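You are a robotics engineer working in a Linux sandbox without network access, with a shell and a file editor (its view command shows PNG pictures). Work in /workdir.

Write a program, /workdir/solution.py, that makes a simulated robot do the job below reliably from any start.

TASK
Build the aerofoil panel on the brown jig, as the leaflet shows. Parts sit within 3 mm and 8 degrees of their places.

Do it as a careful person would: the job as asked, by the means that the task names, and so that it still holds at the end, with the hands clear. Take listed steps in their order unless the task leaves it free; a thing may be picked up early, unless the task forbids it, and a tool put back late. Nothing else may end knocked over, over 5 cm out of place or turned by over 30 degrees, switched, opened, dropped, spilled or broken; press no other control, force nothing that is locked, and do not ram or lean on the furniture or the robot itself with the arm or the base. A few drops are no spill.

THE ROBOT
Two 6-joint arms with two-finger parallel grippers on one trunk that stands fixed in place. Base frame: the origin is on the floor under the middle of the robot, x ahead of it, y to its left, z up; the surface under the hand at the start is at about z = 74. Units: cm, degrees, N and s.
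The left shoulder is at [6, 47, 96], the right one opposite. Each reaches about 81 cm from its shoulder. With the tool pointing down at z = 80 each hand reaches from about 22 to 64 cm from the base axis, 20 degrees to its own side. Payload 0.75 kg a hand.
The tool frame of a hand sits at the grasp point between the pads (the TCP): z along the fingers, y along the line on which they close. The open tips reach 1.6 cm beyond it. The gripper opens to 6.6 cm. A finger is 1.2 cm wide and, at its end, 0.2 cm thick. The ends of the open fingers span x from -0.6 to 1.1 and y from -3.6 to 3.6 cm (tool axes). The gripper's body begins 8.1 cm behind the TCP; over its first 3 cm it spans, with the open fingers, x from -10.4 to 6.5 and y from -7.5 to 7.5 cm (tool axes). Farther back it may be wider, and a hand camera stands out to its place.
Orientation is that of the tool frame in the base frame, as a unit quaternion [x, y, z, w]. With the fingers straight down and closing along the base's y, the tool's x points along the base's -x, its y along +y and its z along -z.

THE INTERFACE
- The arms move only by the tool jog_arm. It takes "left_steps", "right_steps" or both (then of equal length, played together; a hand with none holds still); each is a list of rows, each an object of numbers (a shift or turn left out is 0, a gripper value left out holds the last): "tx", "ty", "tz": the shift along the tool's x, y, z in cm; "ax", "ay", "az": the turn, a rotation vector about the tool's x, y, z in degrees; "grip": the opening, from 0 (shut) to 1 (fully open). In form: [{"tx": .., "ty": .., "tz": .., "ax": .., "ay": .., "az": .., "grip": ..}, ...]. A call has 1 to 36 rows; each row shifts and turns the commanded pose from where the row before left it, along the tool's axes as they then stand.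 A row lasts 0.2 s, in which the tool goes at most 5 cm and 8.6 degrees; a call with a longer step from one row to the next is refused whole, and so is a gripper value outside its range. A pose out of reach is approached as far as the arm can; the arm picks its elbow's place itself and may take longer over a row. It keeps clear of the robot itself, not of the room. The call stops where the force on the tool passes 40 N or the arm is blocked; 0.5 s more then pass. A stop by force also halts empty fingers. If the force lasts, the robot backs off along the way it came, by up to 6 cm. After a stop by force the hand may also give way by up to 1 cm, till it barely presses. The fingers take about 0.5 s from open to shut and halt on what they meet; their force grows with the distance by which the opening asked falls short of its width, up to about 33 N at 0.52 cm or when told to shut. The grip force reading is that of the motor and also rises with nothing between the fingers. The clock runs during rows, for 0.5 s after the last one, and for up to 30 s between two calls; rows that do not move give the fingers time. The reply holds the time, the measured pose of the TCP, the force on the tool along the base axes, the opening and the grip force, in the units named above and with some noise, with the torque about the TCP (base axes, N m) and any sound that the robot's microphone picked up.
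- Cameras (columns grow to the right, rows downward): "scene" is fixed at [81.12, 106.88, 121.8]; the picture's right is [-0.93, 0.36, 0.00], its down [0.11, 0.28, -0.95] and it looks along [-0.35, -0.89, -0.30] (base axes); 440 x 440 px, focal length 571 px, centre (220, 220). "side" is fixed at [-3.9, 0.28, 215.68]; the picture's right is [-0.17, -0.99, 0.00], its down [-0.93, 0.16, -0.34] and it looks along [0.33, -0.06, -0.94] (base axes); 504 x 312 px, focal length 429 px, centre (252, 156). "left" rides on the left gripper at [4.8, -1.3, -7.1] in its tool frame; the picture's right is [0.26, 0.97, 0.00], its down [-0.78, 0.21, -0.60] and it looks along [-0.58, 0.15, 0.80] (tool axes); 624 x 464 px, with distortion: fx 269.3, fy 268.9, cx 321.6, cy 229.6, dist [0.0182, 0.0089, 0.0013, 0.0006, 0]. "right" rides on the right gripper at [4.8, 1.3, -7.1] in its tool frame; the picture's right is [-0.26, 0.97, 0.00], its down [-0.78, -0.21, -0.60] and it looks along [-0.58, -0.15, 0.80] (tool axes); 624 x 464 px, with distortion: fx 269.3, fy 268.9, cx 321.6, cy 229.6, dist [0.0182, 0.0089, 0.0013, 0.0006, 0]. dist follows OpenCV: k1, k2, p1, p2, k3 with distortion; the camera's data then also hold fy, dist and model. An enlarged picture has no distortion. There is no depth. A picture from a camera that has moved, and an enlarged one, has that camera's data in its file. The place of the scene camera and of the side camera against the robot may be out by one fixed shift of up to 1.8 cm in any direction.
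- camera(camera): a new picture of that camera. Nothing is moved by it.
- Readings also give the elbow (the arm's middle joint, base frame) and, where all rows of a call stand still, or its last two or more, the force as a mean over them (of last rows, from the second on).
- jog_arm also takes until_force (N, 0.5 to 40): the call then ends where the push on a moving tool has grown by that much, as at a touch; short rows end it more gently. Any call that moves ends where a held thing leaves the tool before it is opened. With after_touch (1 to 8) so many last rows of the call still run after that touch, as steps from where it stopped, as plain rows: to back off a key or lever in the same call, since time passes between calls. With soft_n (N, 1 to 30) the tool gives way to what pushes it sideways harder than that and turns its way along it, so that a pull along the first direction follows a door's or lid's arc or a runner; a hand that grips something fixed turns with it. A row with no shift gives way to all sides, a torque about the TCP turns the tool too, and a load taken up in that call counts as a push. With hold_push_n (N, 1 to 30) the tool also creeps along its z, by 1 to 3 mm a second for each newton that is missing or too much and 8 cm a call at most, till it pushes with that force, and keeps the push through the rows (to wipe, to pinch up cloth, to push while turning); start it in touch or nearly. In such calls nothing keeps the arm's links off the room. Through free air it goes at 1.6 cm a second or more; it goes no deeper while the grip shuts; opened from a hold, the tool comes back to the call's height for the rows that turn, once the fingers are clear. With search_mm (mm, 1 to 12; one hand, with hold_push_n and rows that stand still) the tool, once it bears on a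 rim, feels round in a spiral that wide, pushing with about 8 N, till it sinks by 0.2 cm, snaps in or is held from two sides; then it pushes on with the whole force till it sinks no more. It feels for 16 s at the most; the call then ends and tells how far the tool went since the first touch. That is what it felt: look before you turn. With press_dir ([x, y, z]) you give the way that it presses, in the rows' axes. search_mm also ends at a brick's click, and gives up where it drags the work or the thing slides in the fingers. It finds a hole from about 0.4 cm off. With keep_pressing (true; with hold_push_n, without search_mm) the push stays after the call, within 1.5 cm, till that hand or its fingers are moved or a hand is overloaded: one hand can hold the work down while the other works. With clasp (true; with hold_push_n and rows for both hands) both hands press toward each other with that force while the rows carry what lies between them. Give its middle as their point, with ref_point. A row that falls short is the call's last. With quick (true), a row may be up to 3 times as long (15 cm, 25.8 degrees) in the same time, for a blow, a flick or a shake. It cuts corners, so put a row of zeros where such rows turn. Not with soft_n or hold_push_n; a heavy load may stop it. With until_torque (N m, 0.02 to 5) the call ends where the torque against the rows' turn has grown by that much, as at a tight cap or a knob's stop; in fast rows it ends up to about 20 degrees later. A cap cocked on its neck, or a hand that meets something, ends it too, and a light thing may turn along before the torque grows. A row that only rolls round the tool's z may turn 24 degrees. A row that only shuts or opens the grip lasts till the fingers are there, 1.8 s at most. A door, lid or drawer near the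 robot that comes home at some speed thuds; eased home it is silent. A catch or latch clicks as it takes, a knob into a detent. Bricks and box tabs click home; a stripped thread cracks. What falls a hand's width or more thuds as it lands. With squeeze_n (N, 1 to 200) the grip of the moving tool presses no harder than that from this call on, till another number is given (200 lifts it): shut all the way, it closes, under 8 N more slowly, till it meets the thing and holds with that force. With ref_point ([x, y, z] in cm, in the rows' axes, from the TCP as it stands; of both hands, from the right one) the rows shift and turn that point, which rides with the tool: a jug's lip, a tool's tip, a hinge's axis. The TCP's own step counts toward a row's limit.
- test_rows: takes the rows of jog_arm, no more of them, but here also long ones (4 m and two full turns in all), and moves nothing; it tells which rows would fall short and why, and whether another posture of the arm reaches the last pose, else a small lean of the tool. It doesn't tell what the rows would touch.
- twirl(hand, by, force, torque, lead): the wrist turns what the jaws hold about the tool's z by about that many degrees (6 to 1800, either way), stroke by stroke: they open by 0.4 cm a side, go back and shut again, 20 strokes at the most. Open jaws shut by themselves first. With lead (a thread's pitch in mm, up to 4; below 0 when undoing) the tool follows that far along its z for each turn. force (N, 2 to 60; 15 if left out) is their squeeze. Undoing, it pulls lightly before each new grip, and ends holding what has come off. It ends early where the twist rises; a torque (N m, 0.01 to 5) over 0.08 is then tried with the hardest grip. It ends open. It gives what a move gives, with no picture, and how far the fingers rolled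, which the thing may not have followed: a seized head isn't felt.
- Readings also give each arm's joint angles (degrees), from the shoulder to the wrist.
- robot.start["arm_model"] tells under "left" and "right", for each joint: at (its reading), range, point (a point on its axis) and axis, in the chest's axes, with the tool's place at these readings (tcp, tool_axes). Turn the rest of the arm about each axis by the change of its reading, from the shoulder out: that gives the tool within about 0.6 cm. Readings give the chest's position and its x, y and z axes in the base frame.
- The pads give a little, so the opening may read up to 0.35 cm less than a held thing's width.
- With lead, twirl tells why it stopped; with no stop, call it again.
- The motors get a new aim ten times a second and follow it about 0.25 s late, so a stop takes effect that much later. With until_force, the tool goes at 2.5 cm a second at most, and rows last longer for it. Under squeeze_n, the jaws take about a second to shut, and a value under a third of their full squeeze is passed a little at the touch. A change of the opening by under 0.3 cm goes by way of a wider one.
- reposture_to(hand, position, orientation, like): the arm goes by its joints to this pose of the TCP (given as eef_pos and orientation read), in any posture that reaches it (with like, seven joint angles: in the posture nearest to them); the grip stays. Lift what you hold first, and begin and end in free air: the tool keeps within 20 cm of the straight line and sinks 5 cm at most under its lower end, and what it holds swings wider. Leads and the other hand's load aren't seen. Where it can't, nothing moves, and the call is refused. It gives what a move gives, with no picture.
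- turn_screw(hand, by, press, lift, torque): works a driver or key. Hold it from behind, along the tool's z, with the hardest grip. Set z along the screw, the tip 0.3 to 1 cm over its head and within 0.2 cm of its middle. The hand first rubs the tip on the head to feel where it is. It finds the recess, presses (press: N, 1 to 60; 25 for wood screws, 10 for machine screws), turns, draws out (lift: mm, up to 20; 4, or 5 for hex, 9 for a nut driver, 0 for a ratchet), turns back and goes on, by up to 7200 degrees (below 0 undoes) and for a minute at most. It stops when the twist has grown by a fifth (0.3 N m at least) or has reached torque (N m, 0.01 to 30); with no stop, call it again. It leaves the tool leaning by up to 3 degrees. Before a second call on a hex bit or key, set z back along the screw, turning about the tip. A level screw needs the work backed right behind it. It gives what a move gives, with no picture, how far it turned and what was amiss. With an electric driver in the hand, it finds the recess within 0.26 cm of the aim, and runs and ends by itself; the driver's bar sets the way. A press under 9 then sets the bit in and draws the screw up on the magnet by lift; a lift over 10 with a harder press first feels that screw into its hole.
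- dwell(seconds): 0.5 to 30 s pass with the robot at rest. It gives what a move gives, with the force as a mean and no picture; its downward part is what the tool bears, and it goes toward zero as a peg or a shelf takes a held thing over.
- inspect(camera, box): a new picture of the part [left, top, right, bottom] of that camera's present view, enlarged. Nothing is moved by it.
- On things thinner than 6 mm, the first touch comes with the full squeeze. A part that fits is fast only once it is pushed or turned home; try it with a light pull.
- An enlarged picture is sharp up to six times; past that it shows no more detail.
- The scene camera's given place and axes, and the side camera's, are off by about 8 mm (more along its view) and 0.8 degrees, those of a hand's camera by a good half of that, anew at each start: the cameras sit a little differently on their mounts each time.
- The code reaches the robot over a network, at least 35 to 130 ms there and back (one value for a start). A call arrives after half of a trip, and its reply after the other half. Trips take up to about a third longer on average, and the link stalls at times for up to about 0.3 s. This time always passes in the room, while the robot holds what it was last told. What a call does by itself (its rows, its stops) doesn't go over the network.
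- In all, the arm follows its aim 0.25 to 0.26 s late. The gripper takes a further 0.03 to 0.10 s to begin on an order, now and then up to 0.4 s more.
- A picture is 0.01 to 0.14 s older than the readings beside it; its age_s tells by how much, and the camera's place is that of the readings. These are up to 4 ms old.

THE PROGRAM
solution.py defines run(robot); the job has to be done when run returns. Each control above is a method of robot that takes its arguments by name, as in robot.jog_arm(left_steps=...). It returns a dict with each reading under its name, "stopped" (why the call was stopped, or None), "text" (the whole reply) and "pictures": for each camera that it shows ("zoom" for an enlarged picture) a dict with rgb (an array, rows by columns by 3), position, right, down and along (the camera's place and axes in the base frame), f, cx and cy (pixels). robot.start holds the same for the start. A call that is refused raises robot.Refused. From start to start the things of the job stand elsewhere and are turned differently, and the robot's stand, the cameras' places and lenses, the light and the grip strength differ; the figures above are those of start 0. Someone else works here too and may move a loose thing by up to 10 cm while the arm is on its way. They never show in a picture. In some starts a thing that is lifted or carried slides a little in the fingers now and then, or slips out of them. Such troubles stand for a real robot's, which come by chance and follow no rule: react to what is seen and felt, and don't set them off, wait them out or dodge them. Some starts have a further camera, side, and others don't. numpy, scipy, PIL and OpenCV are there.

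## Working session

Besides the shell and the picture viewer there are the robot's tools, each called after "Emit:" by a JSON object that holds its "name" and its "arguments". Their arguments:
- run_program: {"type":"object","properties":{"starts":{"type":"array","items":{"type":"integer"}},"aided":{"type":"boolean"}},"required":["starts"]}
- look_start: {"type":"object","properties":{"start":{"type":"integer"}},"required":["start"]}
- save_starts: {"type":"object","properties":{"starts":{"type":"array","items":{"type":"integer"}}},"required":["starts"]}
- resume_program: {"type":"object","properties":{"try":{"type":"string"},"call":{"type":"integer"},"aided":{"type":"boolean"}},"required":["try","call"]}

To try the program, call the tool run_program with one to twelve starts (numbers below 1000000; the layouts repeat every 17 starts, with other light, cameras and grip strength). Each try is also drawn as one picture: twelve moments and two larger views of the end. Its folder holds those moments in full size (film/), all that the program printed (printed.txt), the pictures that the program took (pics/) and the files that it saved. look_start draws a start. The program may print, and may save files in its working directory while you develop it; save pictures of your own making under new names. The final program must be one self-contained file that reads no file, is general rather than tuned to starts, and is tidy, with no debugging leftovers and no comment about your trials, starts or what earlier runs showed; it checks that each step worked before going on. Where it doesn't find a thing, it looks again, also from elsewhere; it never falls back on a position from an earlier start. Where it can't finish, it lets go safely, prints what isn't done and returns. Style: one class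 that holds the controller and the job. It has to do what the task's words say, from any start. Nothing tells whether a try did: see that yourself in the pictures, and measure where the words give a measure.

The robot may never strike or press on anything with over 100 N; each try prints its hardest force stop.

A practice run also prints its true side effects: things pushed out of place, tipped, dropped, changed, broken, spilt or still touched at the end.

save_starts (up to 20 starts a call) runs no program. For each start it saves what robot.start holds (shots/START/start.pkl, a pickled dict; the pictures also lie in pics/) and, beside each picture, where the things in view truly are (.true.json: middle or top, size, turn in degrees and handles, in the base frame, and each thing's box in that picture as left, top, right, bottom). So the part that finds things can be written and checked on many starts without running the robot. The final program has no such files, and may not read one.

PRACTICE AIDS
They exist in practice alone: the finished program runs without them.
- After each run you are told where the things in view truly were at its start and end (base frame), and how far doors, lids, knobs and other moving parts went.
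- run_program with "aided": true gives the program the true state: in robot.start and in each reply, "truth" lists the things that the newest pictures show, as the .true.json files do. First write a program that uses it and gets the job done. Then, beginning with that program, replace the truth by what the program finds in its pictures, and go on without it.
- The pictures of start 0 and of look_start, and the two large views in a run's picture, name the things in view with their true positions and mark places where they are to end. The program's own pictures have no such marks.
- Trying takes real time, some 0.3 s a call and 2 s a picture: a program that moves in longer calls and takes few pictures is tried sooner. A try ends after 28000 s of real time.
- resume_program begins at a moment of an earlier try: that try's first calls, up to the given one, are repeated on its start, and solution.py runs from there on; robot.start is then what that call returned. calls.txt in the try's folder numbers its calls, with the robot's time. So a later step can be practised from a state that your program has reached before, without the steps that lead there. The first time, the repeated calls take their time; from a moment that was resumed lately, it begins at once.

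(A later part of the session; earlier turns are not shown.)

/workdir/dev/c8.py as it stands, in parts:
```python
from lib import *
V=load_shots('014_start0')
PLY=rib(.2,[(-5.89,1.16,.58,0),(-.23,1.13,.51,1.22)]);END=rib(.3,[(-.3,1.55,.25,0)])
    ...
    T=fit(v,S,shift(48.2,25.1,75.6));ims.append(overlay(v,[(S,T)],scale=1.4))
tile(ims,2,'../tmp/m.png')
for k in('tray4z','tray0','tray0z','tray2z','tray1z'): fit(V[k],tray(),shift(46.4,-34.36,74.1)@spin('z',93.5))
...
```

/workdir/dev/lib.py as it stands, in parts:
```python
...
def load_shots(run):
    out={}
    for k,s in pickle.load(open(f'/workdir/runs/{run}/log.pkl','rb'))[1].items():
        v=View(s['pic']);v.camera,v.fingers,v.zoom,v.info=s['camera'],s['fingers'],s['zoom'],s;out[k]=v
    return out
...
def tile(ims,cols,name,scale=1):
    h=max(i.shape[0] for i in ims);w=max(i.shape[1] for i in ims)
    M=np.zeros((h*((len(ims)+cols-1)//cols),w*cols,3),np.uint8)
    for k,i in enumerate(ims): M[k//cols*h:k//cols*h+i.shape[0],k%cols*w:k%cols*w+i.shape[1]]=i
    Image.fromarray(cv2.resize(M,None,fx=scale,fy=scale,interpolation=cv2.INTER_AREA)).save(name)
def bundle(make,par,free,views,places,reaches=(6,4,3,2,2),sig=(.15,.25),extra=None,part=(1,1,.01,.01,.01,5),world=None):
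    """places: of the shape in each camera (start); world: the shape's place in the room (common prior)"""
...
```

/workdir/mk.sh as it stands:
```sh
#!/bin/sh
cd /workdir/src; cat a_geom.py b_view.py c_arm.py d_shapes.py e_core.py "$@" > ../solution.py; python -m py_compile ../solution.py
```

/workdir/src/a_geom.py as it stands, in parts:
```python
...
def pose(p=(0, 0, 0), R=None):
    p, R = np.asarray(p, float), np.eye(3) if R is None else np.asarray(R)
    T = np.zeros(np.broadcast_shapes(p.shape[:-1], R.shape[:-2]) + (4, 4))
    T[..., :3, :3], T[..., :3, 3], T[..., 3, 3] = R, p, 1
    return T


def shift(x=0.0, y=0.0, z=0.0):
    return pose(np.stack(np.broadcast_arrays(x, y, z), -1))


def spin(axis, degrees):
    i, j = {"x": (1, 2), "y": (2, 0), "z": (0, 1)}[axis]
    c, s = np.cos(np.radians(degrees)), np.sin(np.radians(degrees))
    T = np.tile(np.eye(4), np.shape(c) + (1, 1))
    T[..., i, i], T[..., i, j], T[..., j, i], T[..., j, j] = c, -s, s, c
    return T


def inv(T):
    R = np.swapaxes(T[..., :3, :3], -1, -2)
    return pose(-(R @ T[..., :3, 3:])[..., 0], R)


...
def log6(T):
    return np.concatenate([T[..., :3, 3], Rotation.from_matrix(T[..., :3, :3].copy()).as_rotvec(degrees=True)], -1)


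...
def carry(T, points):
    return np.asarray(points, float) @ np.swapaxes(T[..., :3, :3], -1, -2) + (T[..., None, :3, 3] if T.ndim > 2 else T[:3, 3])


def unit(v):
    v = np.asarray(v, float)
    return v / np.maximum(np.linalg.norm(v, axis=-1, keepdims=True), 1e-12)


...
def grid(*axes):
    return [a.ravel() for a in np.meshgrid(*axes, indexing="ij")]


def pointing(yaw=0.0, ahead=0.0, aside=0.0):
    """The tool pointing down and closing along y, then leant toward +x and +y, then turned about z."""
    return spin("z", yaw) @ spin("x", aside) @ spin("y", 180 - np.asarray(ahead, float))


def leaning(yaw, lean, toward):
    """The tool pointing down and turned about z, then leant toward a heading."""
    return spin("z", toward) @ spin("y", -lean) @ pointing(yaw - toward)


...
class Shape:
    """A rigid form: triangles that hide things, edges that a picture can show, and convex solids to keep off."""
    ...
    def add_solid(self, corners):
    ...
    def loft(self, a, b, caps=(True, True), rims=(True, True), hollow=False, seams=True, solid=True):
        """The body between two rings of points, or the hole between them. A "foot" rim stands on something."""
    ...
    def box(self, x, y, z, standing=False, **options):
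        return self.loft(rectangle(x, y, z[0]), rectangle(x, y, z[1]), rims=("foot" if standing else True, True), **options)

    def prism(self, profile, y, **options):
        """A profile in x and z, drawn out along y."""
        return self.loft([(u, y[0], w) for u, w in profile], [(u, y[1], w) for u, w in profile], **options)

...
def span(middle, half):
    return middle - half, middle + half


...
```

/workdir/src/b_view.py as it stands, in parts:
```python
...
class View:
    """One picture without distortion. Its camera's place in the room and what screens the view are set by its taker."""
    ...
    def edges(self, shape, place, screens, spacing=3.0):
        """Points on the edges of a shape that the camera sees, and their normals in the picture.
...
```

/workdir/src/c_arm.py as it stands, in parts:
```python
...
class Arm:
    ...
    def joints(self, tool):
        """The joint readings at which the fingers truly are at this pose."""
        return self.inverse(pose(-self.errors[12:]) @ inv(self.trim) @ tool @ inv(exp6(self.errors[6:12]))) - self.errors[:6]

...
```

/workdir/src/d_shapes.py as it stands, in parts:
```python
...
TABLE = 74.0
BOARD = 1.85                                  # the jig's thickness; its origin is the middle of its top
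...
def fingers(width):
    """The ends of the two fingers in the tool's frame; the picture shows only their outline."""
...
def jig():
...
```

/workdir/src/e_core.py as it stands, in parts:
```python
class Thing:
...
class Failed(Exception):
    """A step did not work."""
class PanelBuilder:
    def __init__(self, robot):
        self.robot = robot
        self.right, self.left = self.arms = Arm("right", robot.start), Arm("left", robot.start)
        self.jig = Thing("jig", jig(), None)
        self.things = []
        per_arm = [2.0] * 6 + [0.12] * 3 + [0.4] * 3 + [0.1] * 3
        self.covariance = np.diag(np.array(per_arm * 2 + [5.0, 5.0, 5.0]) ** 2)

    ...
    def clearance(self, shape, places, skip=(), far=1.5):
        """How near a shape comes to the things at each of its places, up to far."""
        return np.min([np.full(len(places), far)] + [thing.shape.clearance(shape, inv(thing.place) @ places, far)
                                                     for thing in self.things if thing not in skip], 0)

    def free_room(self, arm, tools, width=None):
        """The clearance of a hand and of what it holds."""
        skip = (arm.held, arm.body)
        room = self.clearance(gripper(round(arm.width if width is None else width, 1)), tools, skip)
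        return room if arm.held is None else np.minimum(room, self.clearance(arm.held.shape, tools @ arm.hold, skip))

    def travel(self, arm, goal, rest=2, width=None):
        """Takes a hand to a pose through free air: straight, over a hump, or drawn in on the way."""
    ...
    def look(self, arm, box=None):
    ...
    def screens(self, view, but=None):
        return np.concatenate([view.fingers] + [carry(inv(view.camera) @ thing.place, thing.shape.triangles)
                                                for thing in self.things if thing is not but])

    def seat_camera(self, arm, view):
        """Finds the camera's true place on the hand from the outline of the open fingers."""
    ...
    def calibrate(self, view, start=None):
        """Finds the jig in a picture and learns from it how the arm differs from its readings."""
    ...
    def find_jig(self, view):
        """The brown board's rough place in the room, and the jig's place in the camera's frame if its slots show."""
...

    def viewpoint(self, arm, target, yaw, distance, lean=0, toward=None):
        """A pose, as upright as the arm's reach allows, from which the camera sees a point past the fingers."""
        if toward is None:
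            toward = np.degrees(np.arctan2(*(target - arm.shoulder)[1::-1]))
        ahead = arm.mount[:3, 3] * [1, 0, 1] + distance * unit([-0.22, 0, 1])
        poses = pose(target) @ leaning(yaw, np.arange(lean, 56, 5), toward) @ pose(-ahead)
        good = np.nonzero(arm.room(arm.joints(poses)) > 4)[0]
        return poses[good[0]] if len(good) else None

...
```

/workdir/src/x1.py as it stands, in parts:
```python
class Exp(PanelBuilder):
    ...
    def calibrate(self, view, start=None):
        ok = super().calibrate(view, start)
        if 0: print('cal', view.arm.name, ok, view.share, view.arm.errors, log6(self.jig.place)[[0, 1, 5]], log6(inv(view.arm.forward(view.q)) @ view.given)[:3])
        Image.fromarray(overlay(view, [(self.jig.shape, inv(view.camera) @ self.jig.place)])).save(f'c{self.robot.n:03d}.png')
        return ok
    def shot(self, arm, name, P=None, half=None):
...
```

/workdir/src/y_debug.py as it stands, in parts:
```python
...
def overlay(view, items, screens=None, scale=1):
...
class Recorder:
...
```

View /workdir/tmp/m.png

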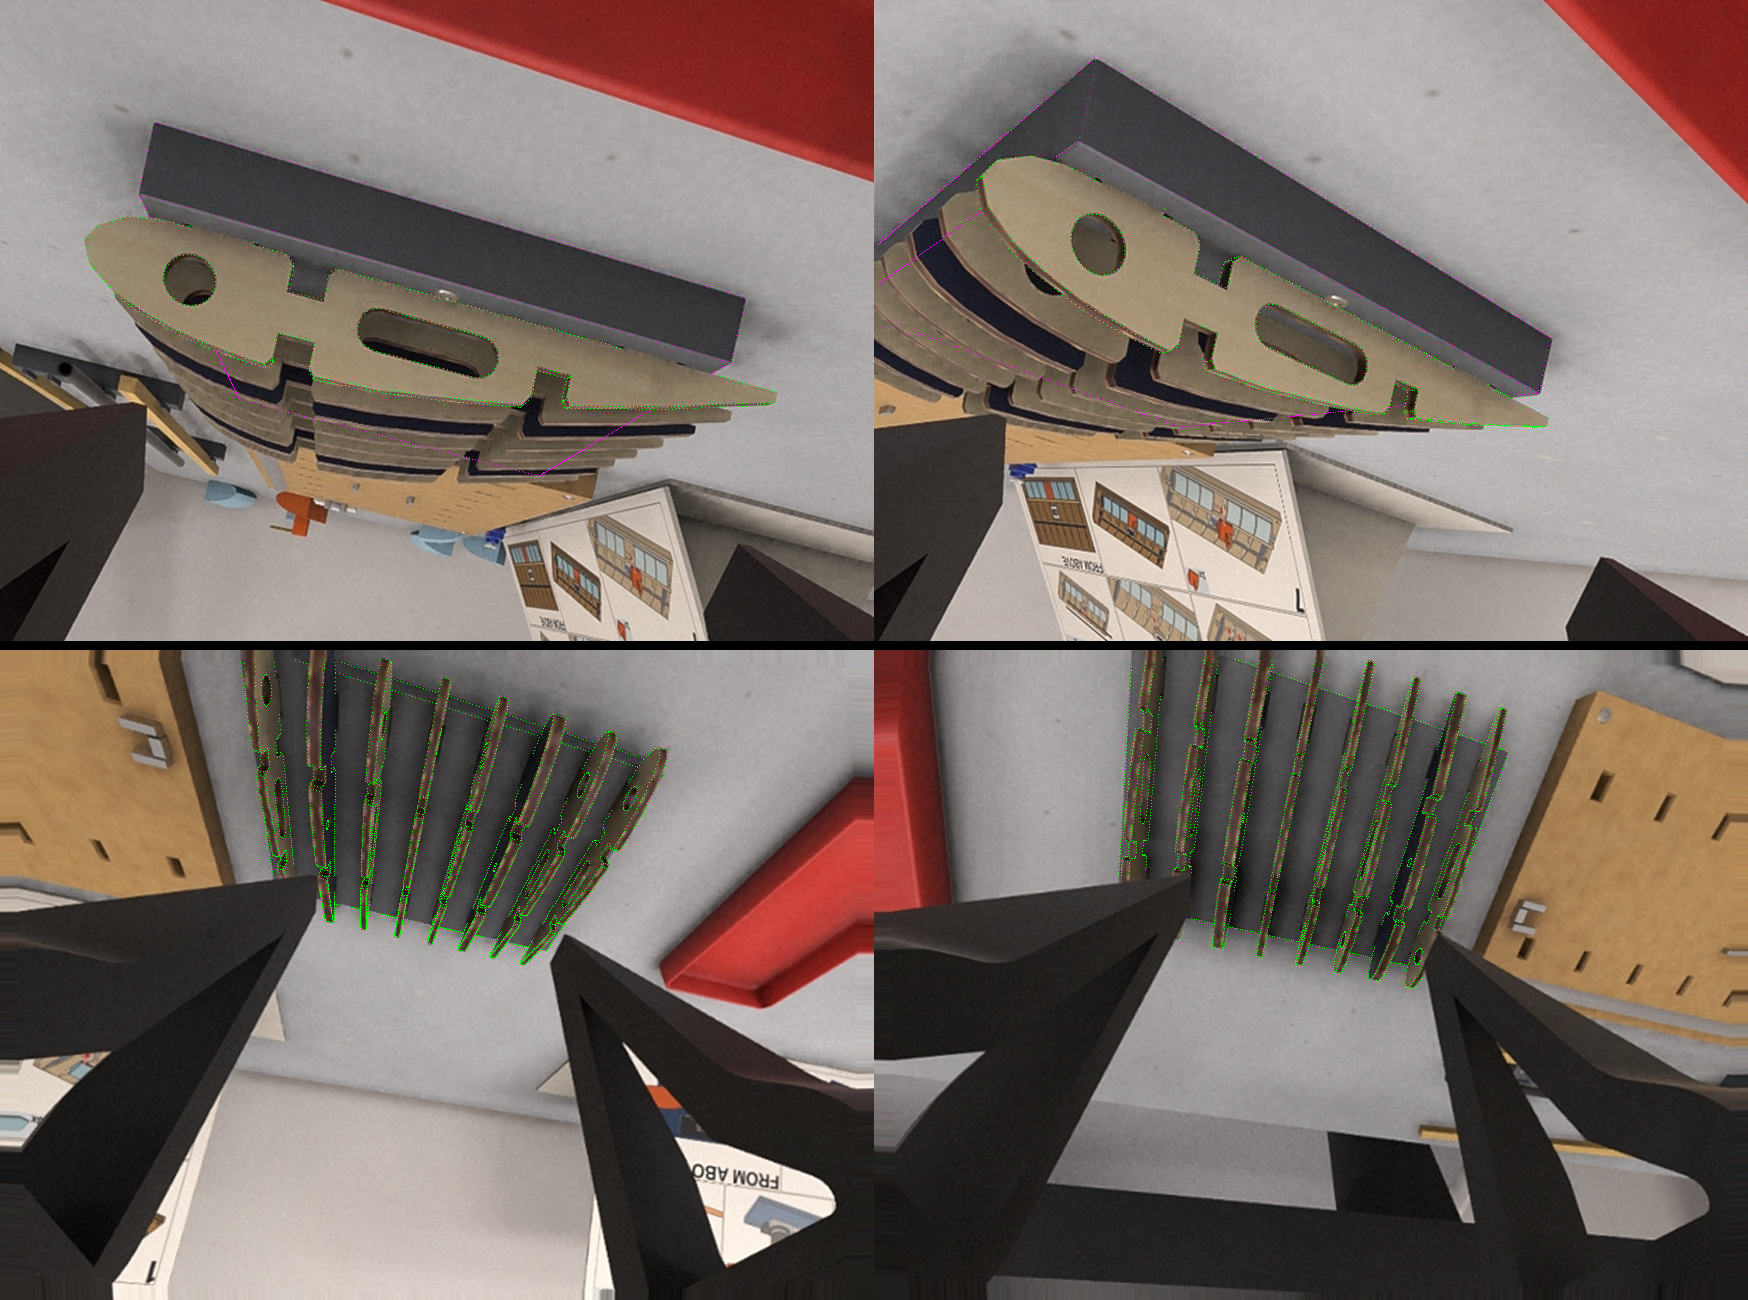

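```bash
cd /workdir/dev; cat > c9.py <<'E'
from lib import *
V=load_shots('014_start0')
def leaf(p):
    return Shape().prism([(0,0),(p['d'],p['h']),(p['e'],0)],span(0,p['w']))
def face(p):
    S=Shape();r=np.array([(0,-p['w'],p['z']),(0,p['w'],p['z']),(p['d'],p['w'],p['h']),(p['d'],-p['w'],p['h'])]);return S.loft(r,r+[.15,0,-.1])
names=['leaf0','leaf1','lleaf0','lleaf1','room0','tray0']
par=dict(d=15,h=26,e=30,w=21.2,z=.1);W=shift(62.3,-9.2,74)@spin('z',1)
vs=[V[n] for n in names]
par,pl,W=bundle(face,par,['d','h','w'],vs,[inv(v.camera)@W for v in vs],reaches=(14,10,6,4,2),world=W,sig=(.05,.1))
room=Shape().box((23.7,93),(-63.5,120),(70,74))
tile([overlay(v,[(face(par),T),(room,inv(v.camera))]) for v,T in zip(vs,pl)]+[overlay(V[k],[(room,inv(V[k].camera))]) for k in('room2','lrack1','stand0')],3,'../tmp/m.png',.95)
E
python c9.py; python - <<'E'
import json
for s in range(17):
    T={}
    import glob
    for f in glob.glob(f'/workdir/shots/{s}/pics/*.true.json'):
        for t in json.load(open(f))['things']:
            if 'spar' in t['name'] or 'tube' in t['name']: T[tuple(t['centre'])]=t
    print(s,' | '.join(f"{t['name'][-4:]} {t['centre']} y{t['yaw']:.0f} t{t['tilt']} {t['foot_top_z']}" for k,t in sorted(T.items())))
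E
```

```text
d=14.616(0.06) h=25.572(0.03) w=21.034(0.02)
[284 0.77 0.09] [374 0.78 0.21] [273 0.89 0.11] [349 0.70 0.16] [33 0.91 0.28] [159 0.72 0.13] [62.28 -8.36 74.48 -0.17 -0.   -0.08]
[[-0.04  0.03 -0.02 -0.02 -0.03  0.06]
 [ 0.07  0.05  0.15  0.21 -0.02 -0.04]
 [-0.01  0.   -0.03  0.08  0.04 -0.04]
 [-0.07 -0.03 -0.04  0.14 -0.    0.03]
 [ 0.08  0.    0.07 -0.05  0.    0.06]
 [-0.04 -0.06 -0.07  0.13  0.   -0.07]]
0 spar [26.0, -8.5, 74.4] y-88 t90 [74.0, 74.8] | tube [32.2, -8.0, 75.6] y-90 t11 [75.1, 76.1] | spar [35.1, -8.0, 75.6] y-90 t0 [75.2, 76.0]
1 spar [26.6, -11.5, 74.4] y-90 t90 [74.0, 74.8] | tube [32.2, -8.0, 75.6] y-90 t11 [75.1, 76.1] | spar [37.1, -3.7, 75.1] y-93 t2 [74.0, 76.1]
2 spar [39.1, -8.0, 75.6] y-90 t0 [75.2, 76.0] | tube [42.2, -8.0, 75.6] y-90 t11 [75.1, 76.1] | spar [47.1, -8.5, 74.4] y-91 t0 [74.0, 74.8]
3 spar [34.1, -8.0, 75.6] y-90 t0 [75.2, 76.0] | tube [37.2, -8.0, 75.6] y-90 t11 [75.1, 76.1] | spar [40.1, -8.0, 75.6] y-90 t0 [75.2, 76.0]
4 spar [26.6, -12.8, 74.4] y-90 t90 [74.0, 74.8] | tube [32.2, -13.0, 75.6] y-90 t11 [75.1, 76.1] | spar [35.1, -13.0, 75.6] y-90 t0 [75.2, 76.0]
5 spar [28.4, -8.0, 75.6] y-94 t0 [75.2, 76.0] | tube [32.2, -8.0, 75.6] y-90 t11 [75.1, 76.1] | spar [37.6, -7.7, 74.4] y-89 t0 [74.0, 74.8]
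6 spar [29.1, -8.0, 75.6] y-90 t0 [75.2, 76.0] | tube [32.2, -8.0, 75.6] y-90 t11 [75.1, 76.1] | spar [37.9, -8.6, 74.4] y-91 t90 [74.0, 74.8]
7 spar [34.1, -13.0, 75.6] y-90 t0 [75.2, 76.0] | tube [37.2, -13.0, 75.6] y-90 t11 [75.1, 76.1] | spar [40.1, -13.0, 75.6] y-90 t0 [75.2, 76.0]
8 spar [34.1, -13.0, 75.6] y-90 t0 [75.2, 76.0] | tube [37.2, -13.0, 75.6] y-90 t11 [75.1, 76.1] | spar [40.1, -13.0, 75.6] y-90 t0 [75.2, 76.0]
9 spar [29.1, -13.0, 75.6] y-90 t0 [75.2, 76.0] | tube [32.2, -13.0, 75.6] y-90 t11 [75.1, 76.1] | spar [35.1, -13.0, 75.6] y-90 t0 [75.2, 76.0]
10 spar [28.0, -8.1, 75.2] y-96 t2 [74.0, 76.3] | tube [32.2, -8.0, 75.6] y-90 t11 [75.1, 76.1] | spar [35.1, -8.0, 75.6] y-90 t0 [75.2, 76.0]
11 spar [25.5, -11.4, 74.4] y-90 t0 [74.0, 74.8] | tube [32.2, -8.0, 75.6] y-90 t11 [75.1, 76.1] | spar [35.1, -8.0, 75.6] y-90 t0 [75.2, 76.0]
12 spar [29.1, -8.0, 75.6] y-90 t0 [75.2, 76.0] | tube [32.2, -8.0, 75.6] y-90 t11 [75.1, 76.1] | spar [36.6, -4.5, 75.2] y-96 t62 [74.0, 76.4]
13 spar [29.1, -8.0, 75.6] y-90 t0 [75.2, 76.0] | tube [32.2, -8.0, 75.6] y-90 t11 [75.1, 76.1] | spar [36.4, -11.6, 75.6] y-90 t0 [75.2, 76.0]
14 spar [34.1, -13.0, 75.6] y-90 t0 [75.2, 76.0] | tube [37.2, -13.0, 75.6] y-90 t11 [75.1, 76.1] | spar [40.1, -13.0, 75.6] y-90 t0 [75.2, 76.0]
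15 spar [39.1, -8.0, 75.6] y-90 t0 [75.2, 76.0] | tube [42.2, -8.0, 75.6] y-90 t11 [75.1, 76.1] | spar [45.1, -8.0, 75.6] y-90 t0 [75.2, 76.0]
16 spar [26.9, -12.5, 74.4] y-91 t0 [74.0, 74.8] | tube [32.2, -13.0, 75.6] y-90 t11 [75.1, 76.1] | spar [35.1, -13.0, 75.6] y-90 t0 [75.2, 76.0]
```

View /workdir/tmp/m.png

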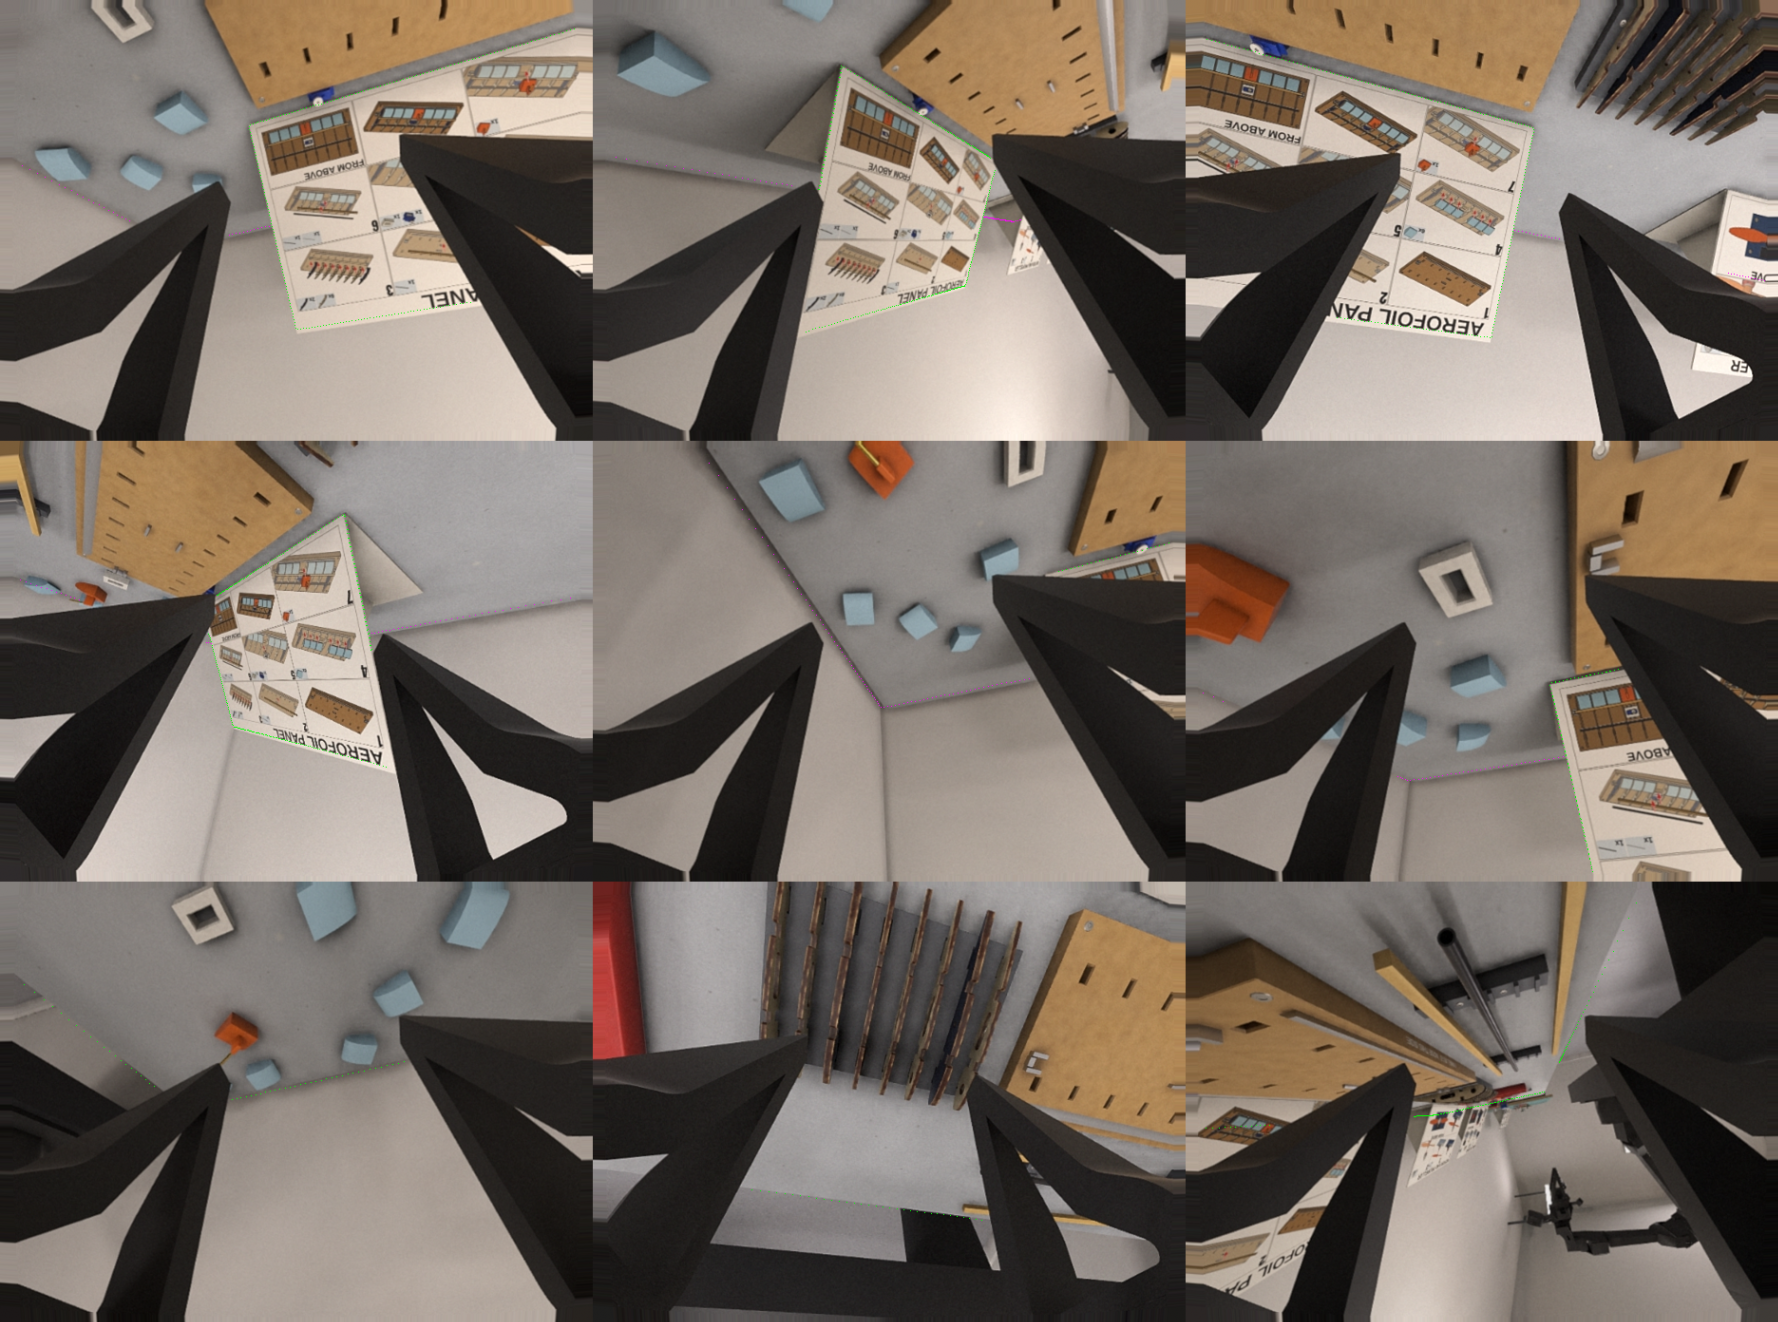

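```bash
cd /workdir/src; df -h /workdir | tail -1; python - <<'E'
s=open('d_shapes.py').read()
s+='''

def stand():
    """The two bars that the spars lie on, with their pegs. Its origin is the middle between their tops."""
    shape = Shape()
    for y in (-11, 11):
        shape.box(span(0, 4.4), span(y, 0.8), (-1.2, 0), True)
        for x in (-3.65, -2.35, -0.65, 0.65, 2.35, 3.65):
            shape.box(span(x, 0.14), span(y, 0.8), (0, 0.6), True)
    return shape


def leaflet():
    """Its origin is the middle of its front foot; only its front shows edges."""
    front = np.array([(0, -21, 0.45), (0, 21, 0.45), (14.7, 21, 26.1), (14.7, -21, 26.1)])
    shape = Shape().loft(front, front + [0.15, 0, -0.1], solid=False)
    return shape.add_solid([(x, y, z) for x, z in ((-0.1, 0), (-0.1, 0.5), (14.7, 26.3), (30, 0)) for y in (-21, 21)])


def room():
    """The table and the wall at its right end, in the jig's frame."""
    shape = Shape().add_solid([(x, y, z) for x in (-26, 44) for y in (-56, 130) for z in (-9, -BOARD)])
    return shape.add_solid([(x, y, z) for x in (-90, 44) for y in (-70, -55.3) for z in (-9, 70)])
'''
open('d_shapes.py','w').write(s)
s=open('e_core.py').read()
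s=s[:s.index('    def viewpoint(')]+'''    def viewpoint(self, arm, target, distance, yaw=0, lean=0, toward=None):
        """A free pose, as near to the wanted one as can be, from which the camera sees a point past the fingers."""
        outward = np.degrees(np.arctan2(*(target - arm.shoulder)[1::-1]))
        toward = outward if toward is None else toward
        turns, leans, towards = grid(np.arange(-180, 180, 20), np.arange(0, 56, 5), [toward, outward])
        costs = abs(turns) / 4 + abs(leans - lean) + 15 * (towards != toward)
        ahead = arm.mount[:3, 3] * [1, 0, 1] + distance * unit([-0.2, 0, 1])
        poses = pose(target) @ leaning(yaw + turns, leans, towards) @ pose(-ahead)
        good = np.nonzero(arm.room(arm.joints(poses)) > 4)[0]
        for some in np.array_split(good[np.argsort(costs[good])], 12):
            free = some[self.free_room(arm, poses[some], 6.6) > 1.4] if len(some) else some
            if len(free):
                return poses[free[0]]
        raise Failed(f"the {arm.name} arm has no view of a place")

    def park(self, arm):
        self.travel(arm, shift(30, 42 * arm.side, 104) @ pointing(), 0)

    def get_bearings(self):
        """Finds the jig and calibrates both arms on it."""
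        for arm in self.arms:
            arm.lens = View(self.robot.start["pictures"][arm.name])
            self.seat_camera(arm, arm.lens)
        self.park(self.left)
        for arm in self.arms:
            spots = [np.array([x, y, TABLE]) for y in (-5, -25, 15) for x in (52, 40, 64)]
            middle = None if self.jig.place is None else self.jig.place[:3, 3]
            for _ in range(12):
                self.travel(arm, self.viewpoint(arm, spots.pop(0) if middle is None else middle, 38))
                view = self.look(arm)
                rough, start = self.find_jig(view)
                if start is not None:
                    self.jig.place = rough if self.jig.place is None else self.jig.place
                    if self.calibrate(view, start):
                        break
                middle = None if rough is None else rough[:3, 3] + self.random.normal(size=3) * [2, 2, 0]
            else:
                raise Failed("the jig was not found")
            self.furnish()
            for y, distance, yaw, lean, toward in ((6, 26, 0, 0, 0), (12, 19, 0, 0, 0), (8, 20, 0, 25, 0), (8, 20, 40, 0, 40),
                                                   (4, 20, 80, 25, 90), (4, 20, 130, 20, 40), (8, 19, 180, 35, 0)):
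                target = carry(self.jig.place, (0, y * arm.side, 0))
                self.travel(arm, self.viewpoint(arm, target, distance, -arm.side * yaw, lean, -arm.side * toward))
                self.calibrate(self.look(arm))
            self.park(arm)
        along = self.covariance[:, 30:]
        self.covariance = self.covariance - along @ np.linalg.solve(along[30:], along.T)
        self.furnish()

    def furnish(self):
        """Sets the room and, till it has been looked at, the leaflet by the jig."""
        self.room.place, self.leaflet.place = self.jig.place, self.jig.place @ shift(12, 0, -BOARD)
'''
s=s.replace('''        self.things = []
''','''        self.room, self.leaflet = Thing("room", room(), None), Thing("leaflet", leaflet(), None)
        self.things = [self.jig, self.room, self.leaflet]
        self.random = np.random.default_rng(0)
''')
s=s.replace("for thing in self.things if thing not in skip], 0)","for thing in self.things if thing not in skip and thing.place is not None], 0)")
s=s.replace("for thing in self.things if thing is not but])","for thing in self.things if thing is not but and thing.place is not None])")
open('e_core.py','w').write(s)
E
cat > x2.py <<'E'


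def run(robot):
    B = Exp(Recorder(robot)); R, L = B.arms
    try:
        B.get_bearings()
        print('jig', log6(B.jig.place), B.robot.n, B.shares)
        J = B.jig.place
        def go(arm, name, x, y, d, *a):
            try:
                B.travel(arm, B.viewpoint(arm, carry(J, (x, y, -BOARD)), d, *a)); B.shot(arm, name)
            except Failed as e: print(name, e)
        go(R, 'a0', 13, -12, 32); go(R, 'a1', 19, -40, 32); go(R, 'a2', 7, -40, 32); go(R, 'a3', -6, -40, 32); go(R, 'a4', -19, -40, 32)
        go(R, 'a5', -18, -10, 30); go(R, 'a6', -18, -12, 22, 90, 15, 90)
        B.park(R)
        go(L, 'b0', 13, 12, 32); go(L, 'b1', -2, 33, 32); go(L, 'b2', -2, 33, 26, -90, 25, -90); go(L, 'b3', -18, 10, 30); go(L, 'b4', -18, 12, 22, -90, 15, -90)
    except Exception:
        traceback.print_exc(file=sys.stdout)
    pickle.dump((B.log, B.shots), open('log.pkl', 'wb'))
E
python - <<'E'
s=open('x1.py').read()
a=s.index("        if 0: print('cal'");b=s.index("        return ok")
s=s[:a]+"        self.shares = getattr(self, 'shares', '') + f' {view.share[0]:.2f}'\n"+s[b:]
open('x1.py','w').write(s)
E
../mk.sh y_debug.py x1.py x2.py
```

```text
/dev/vda        252G  1.8G   80G   3% /
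```

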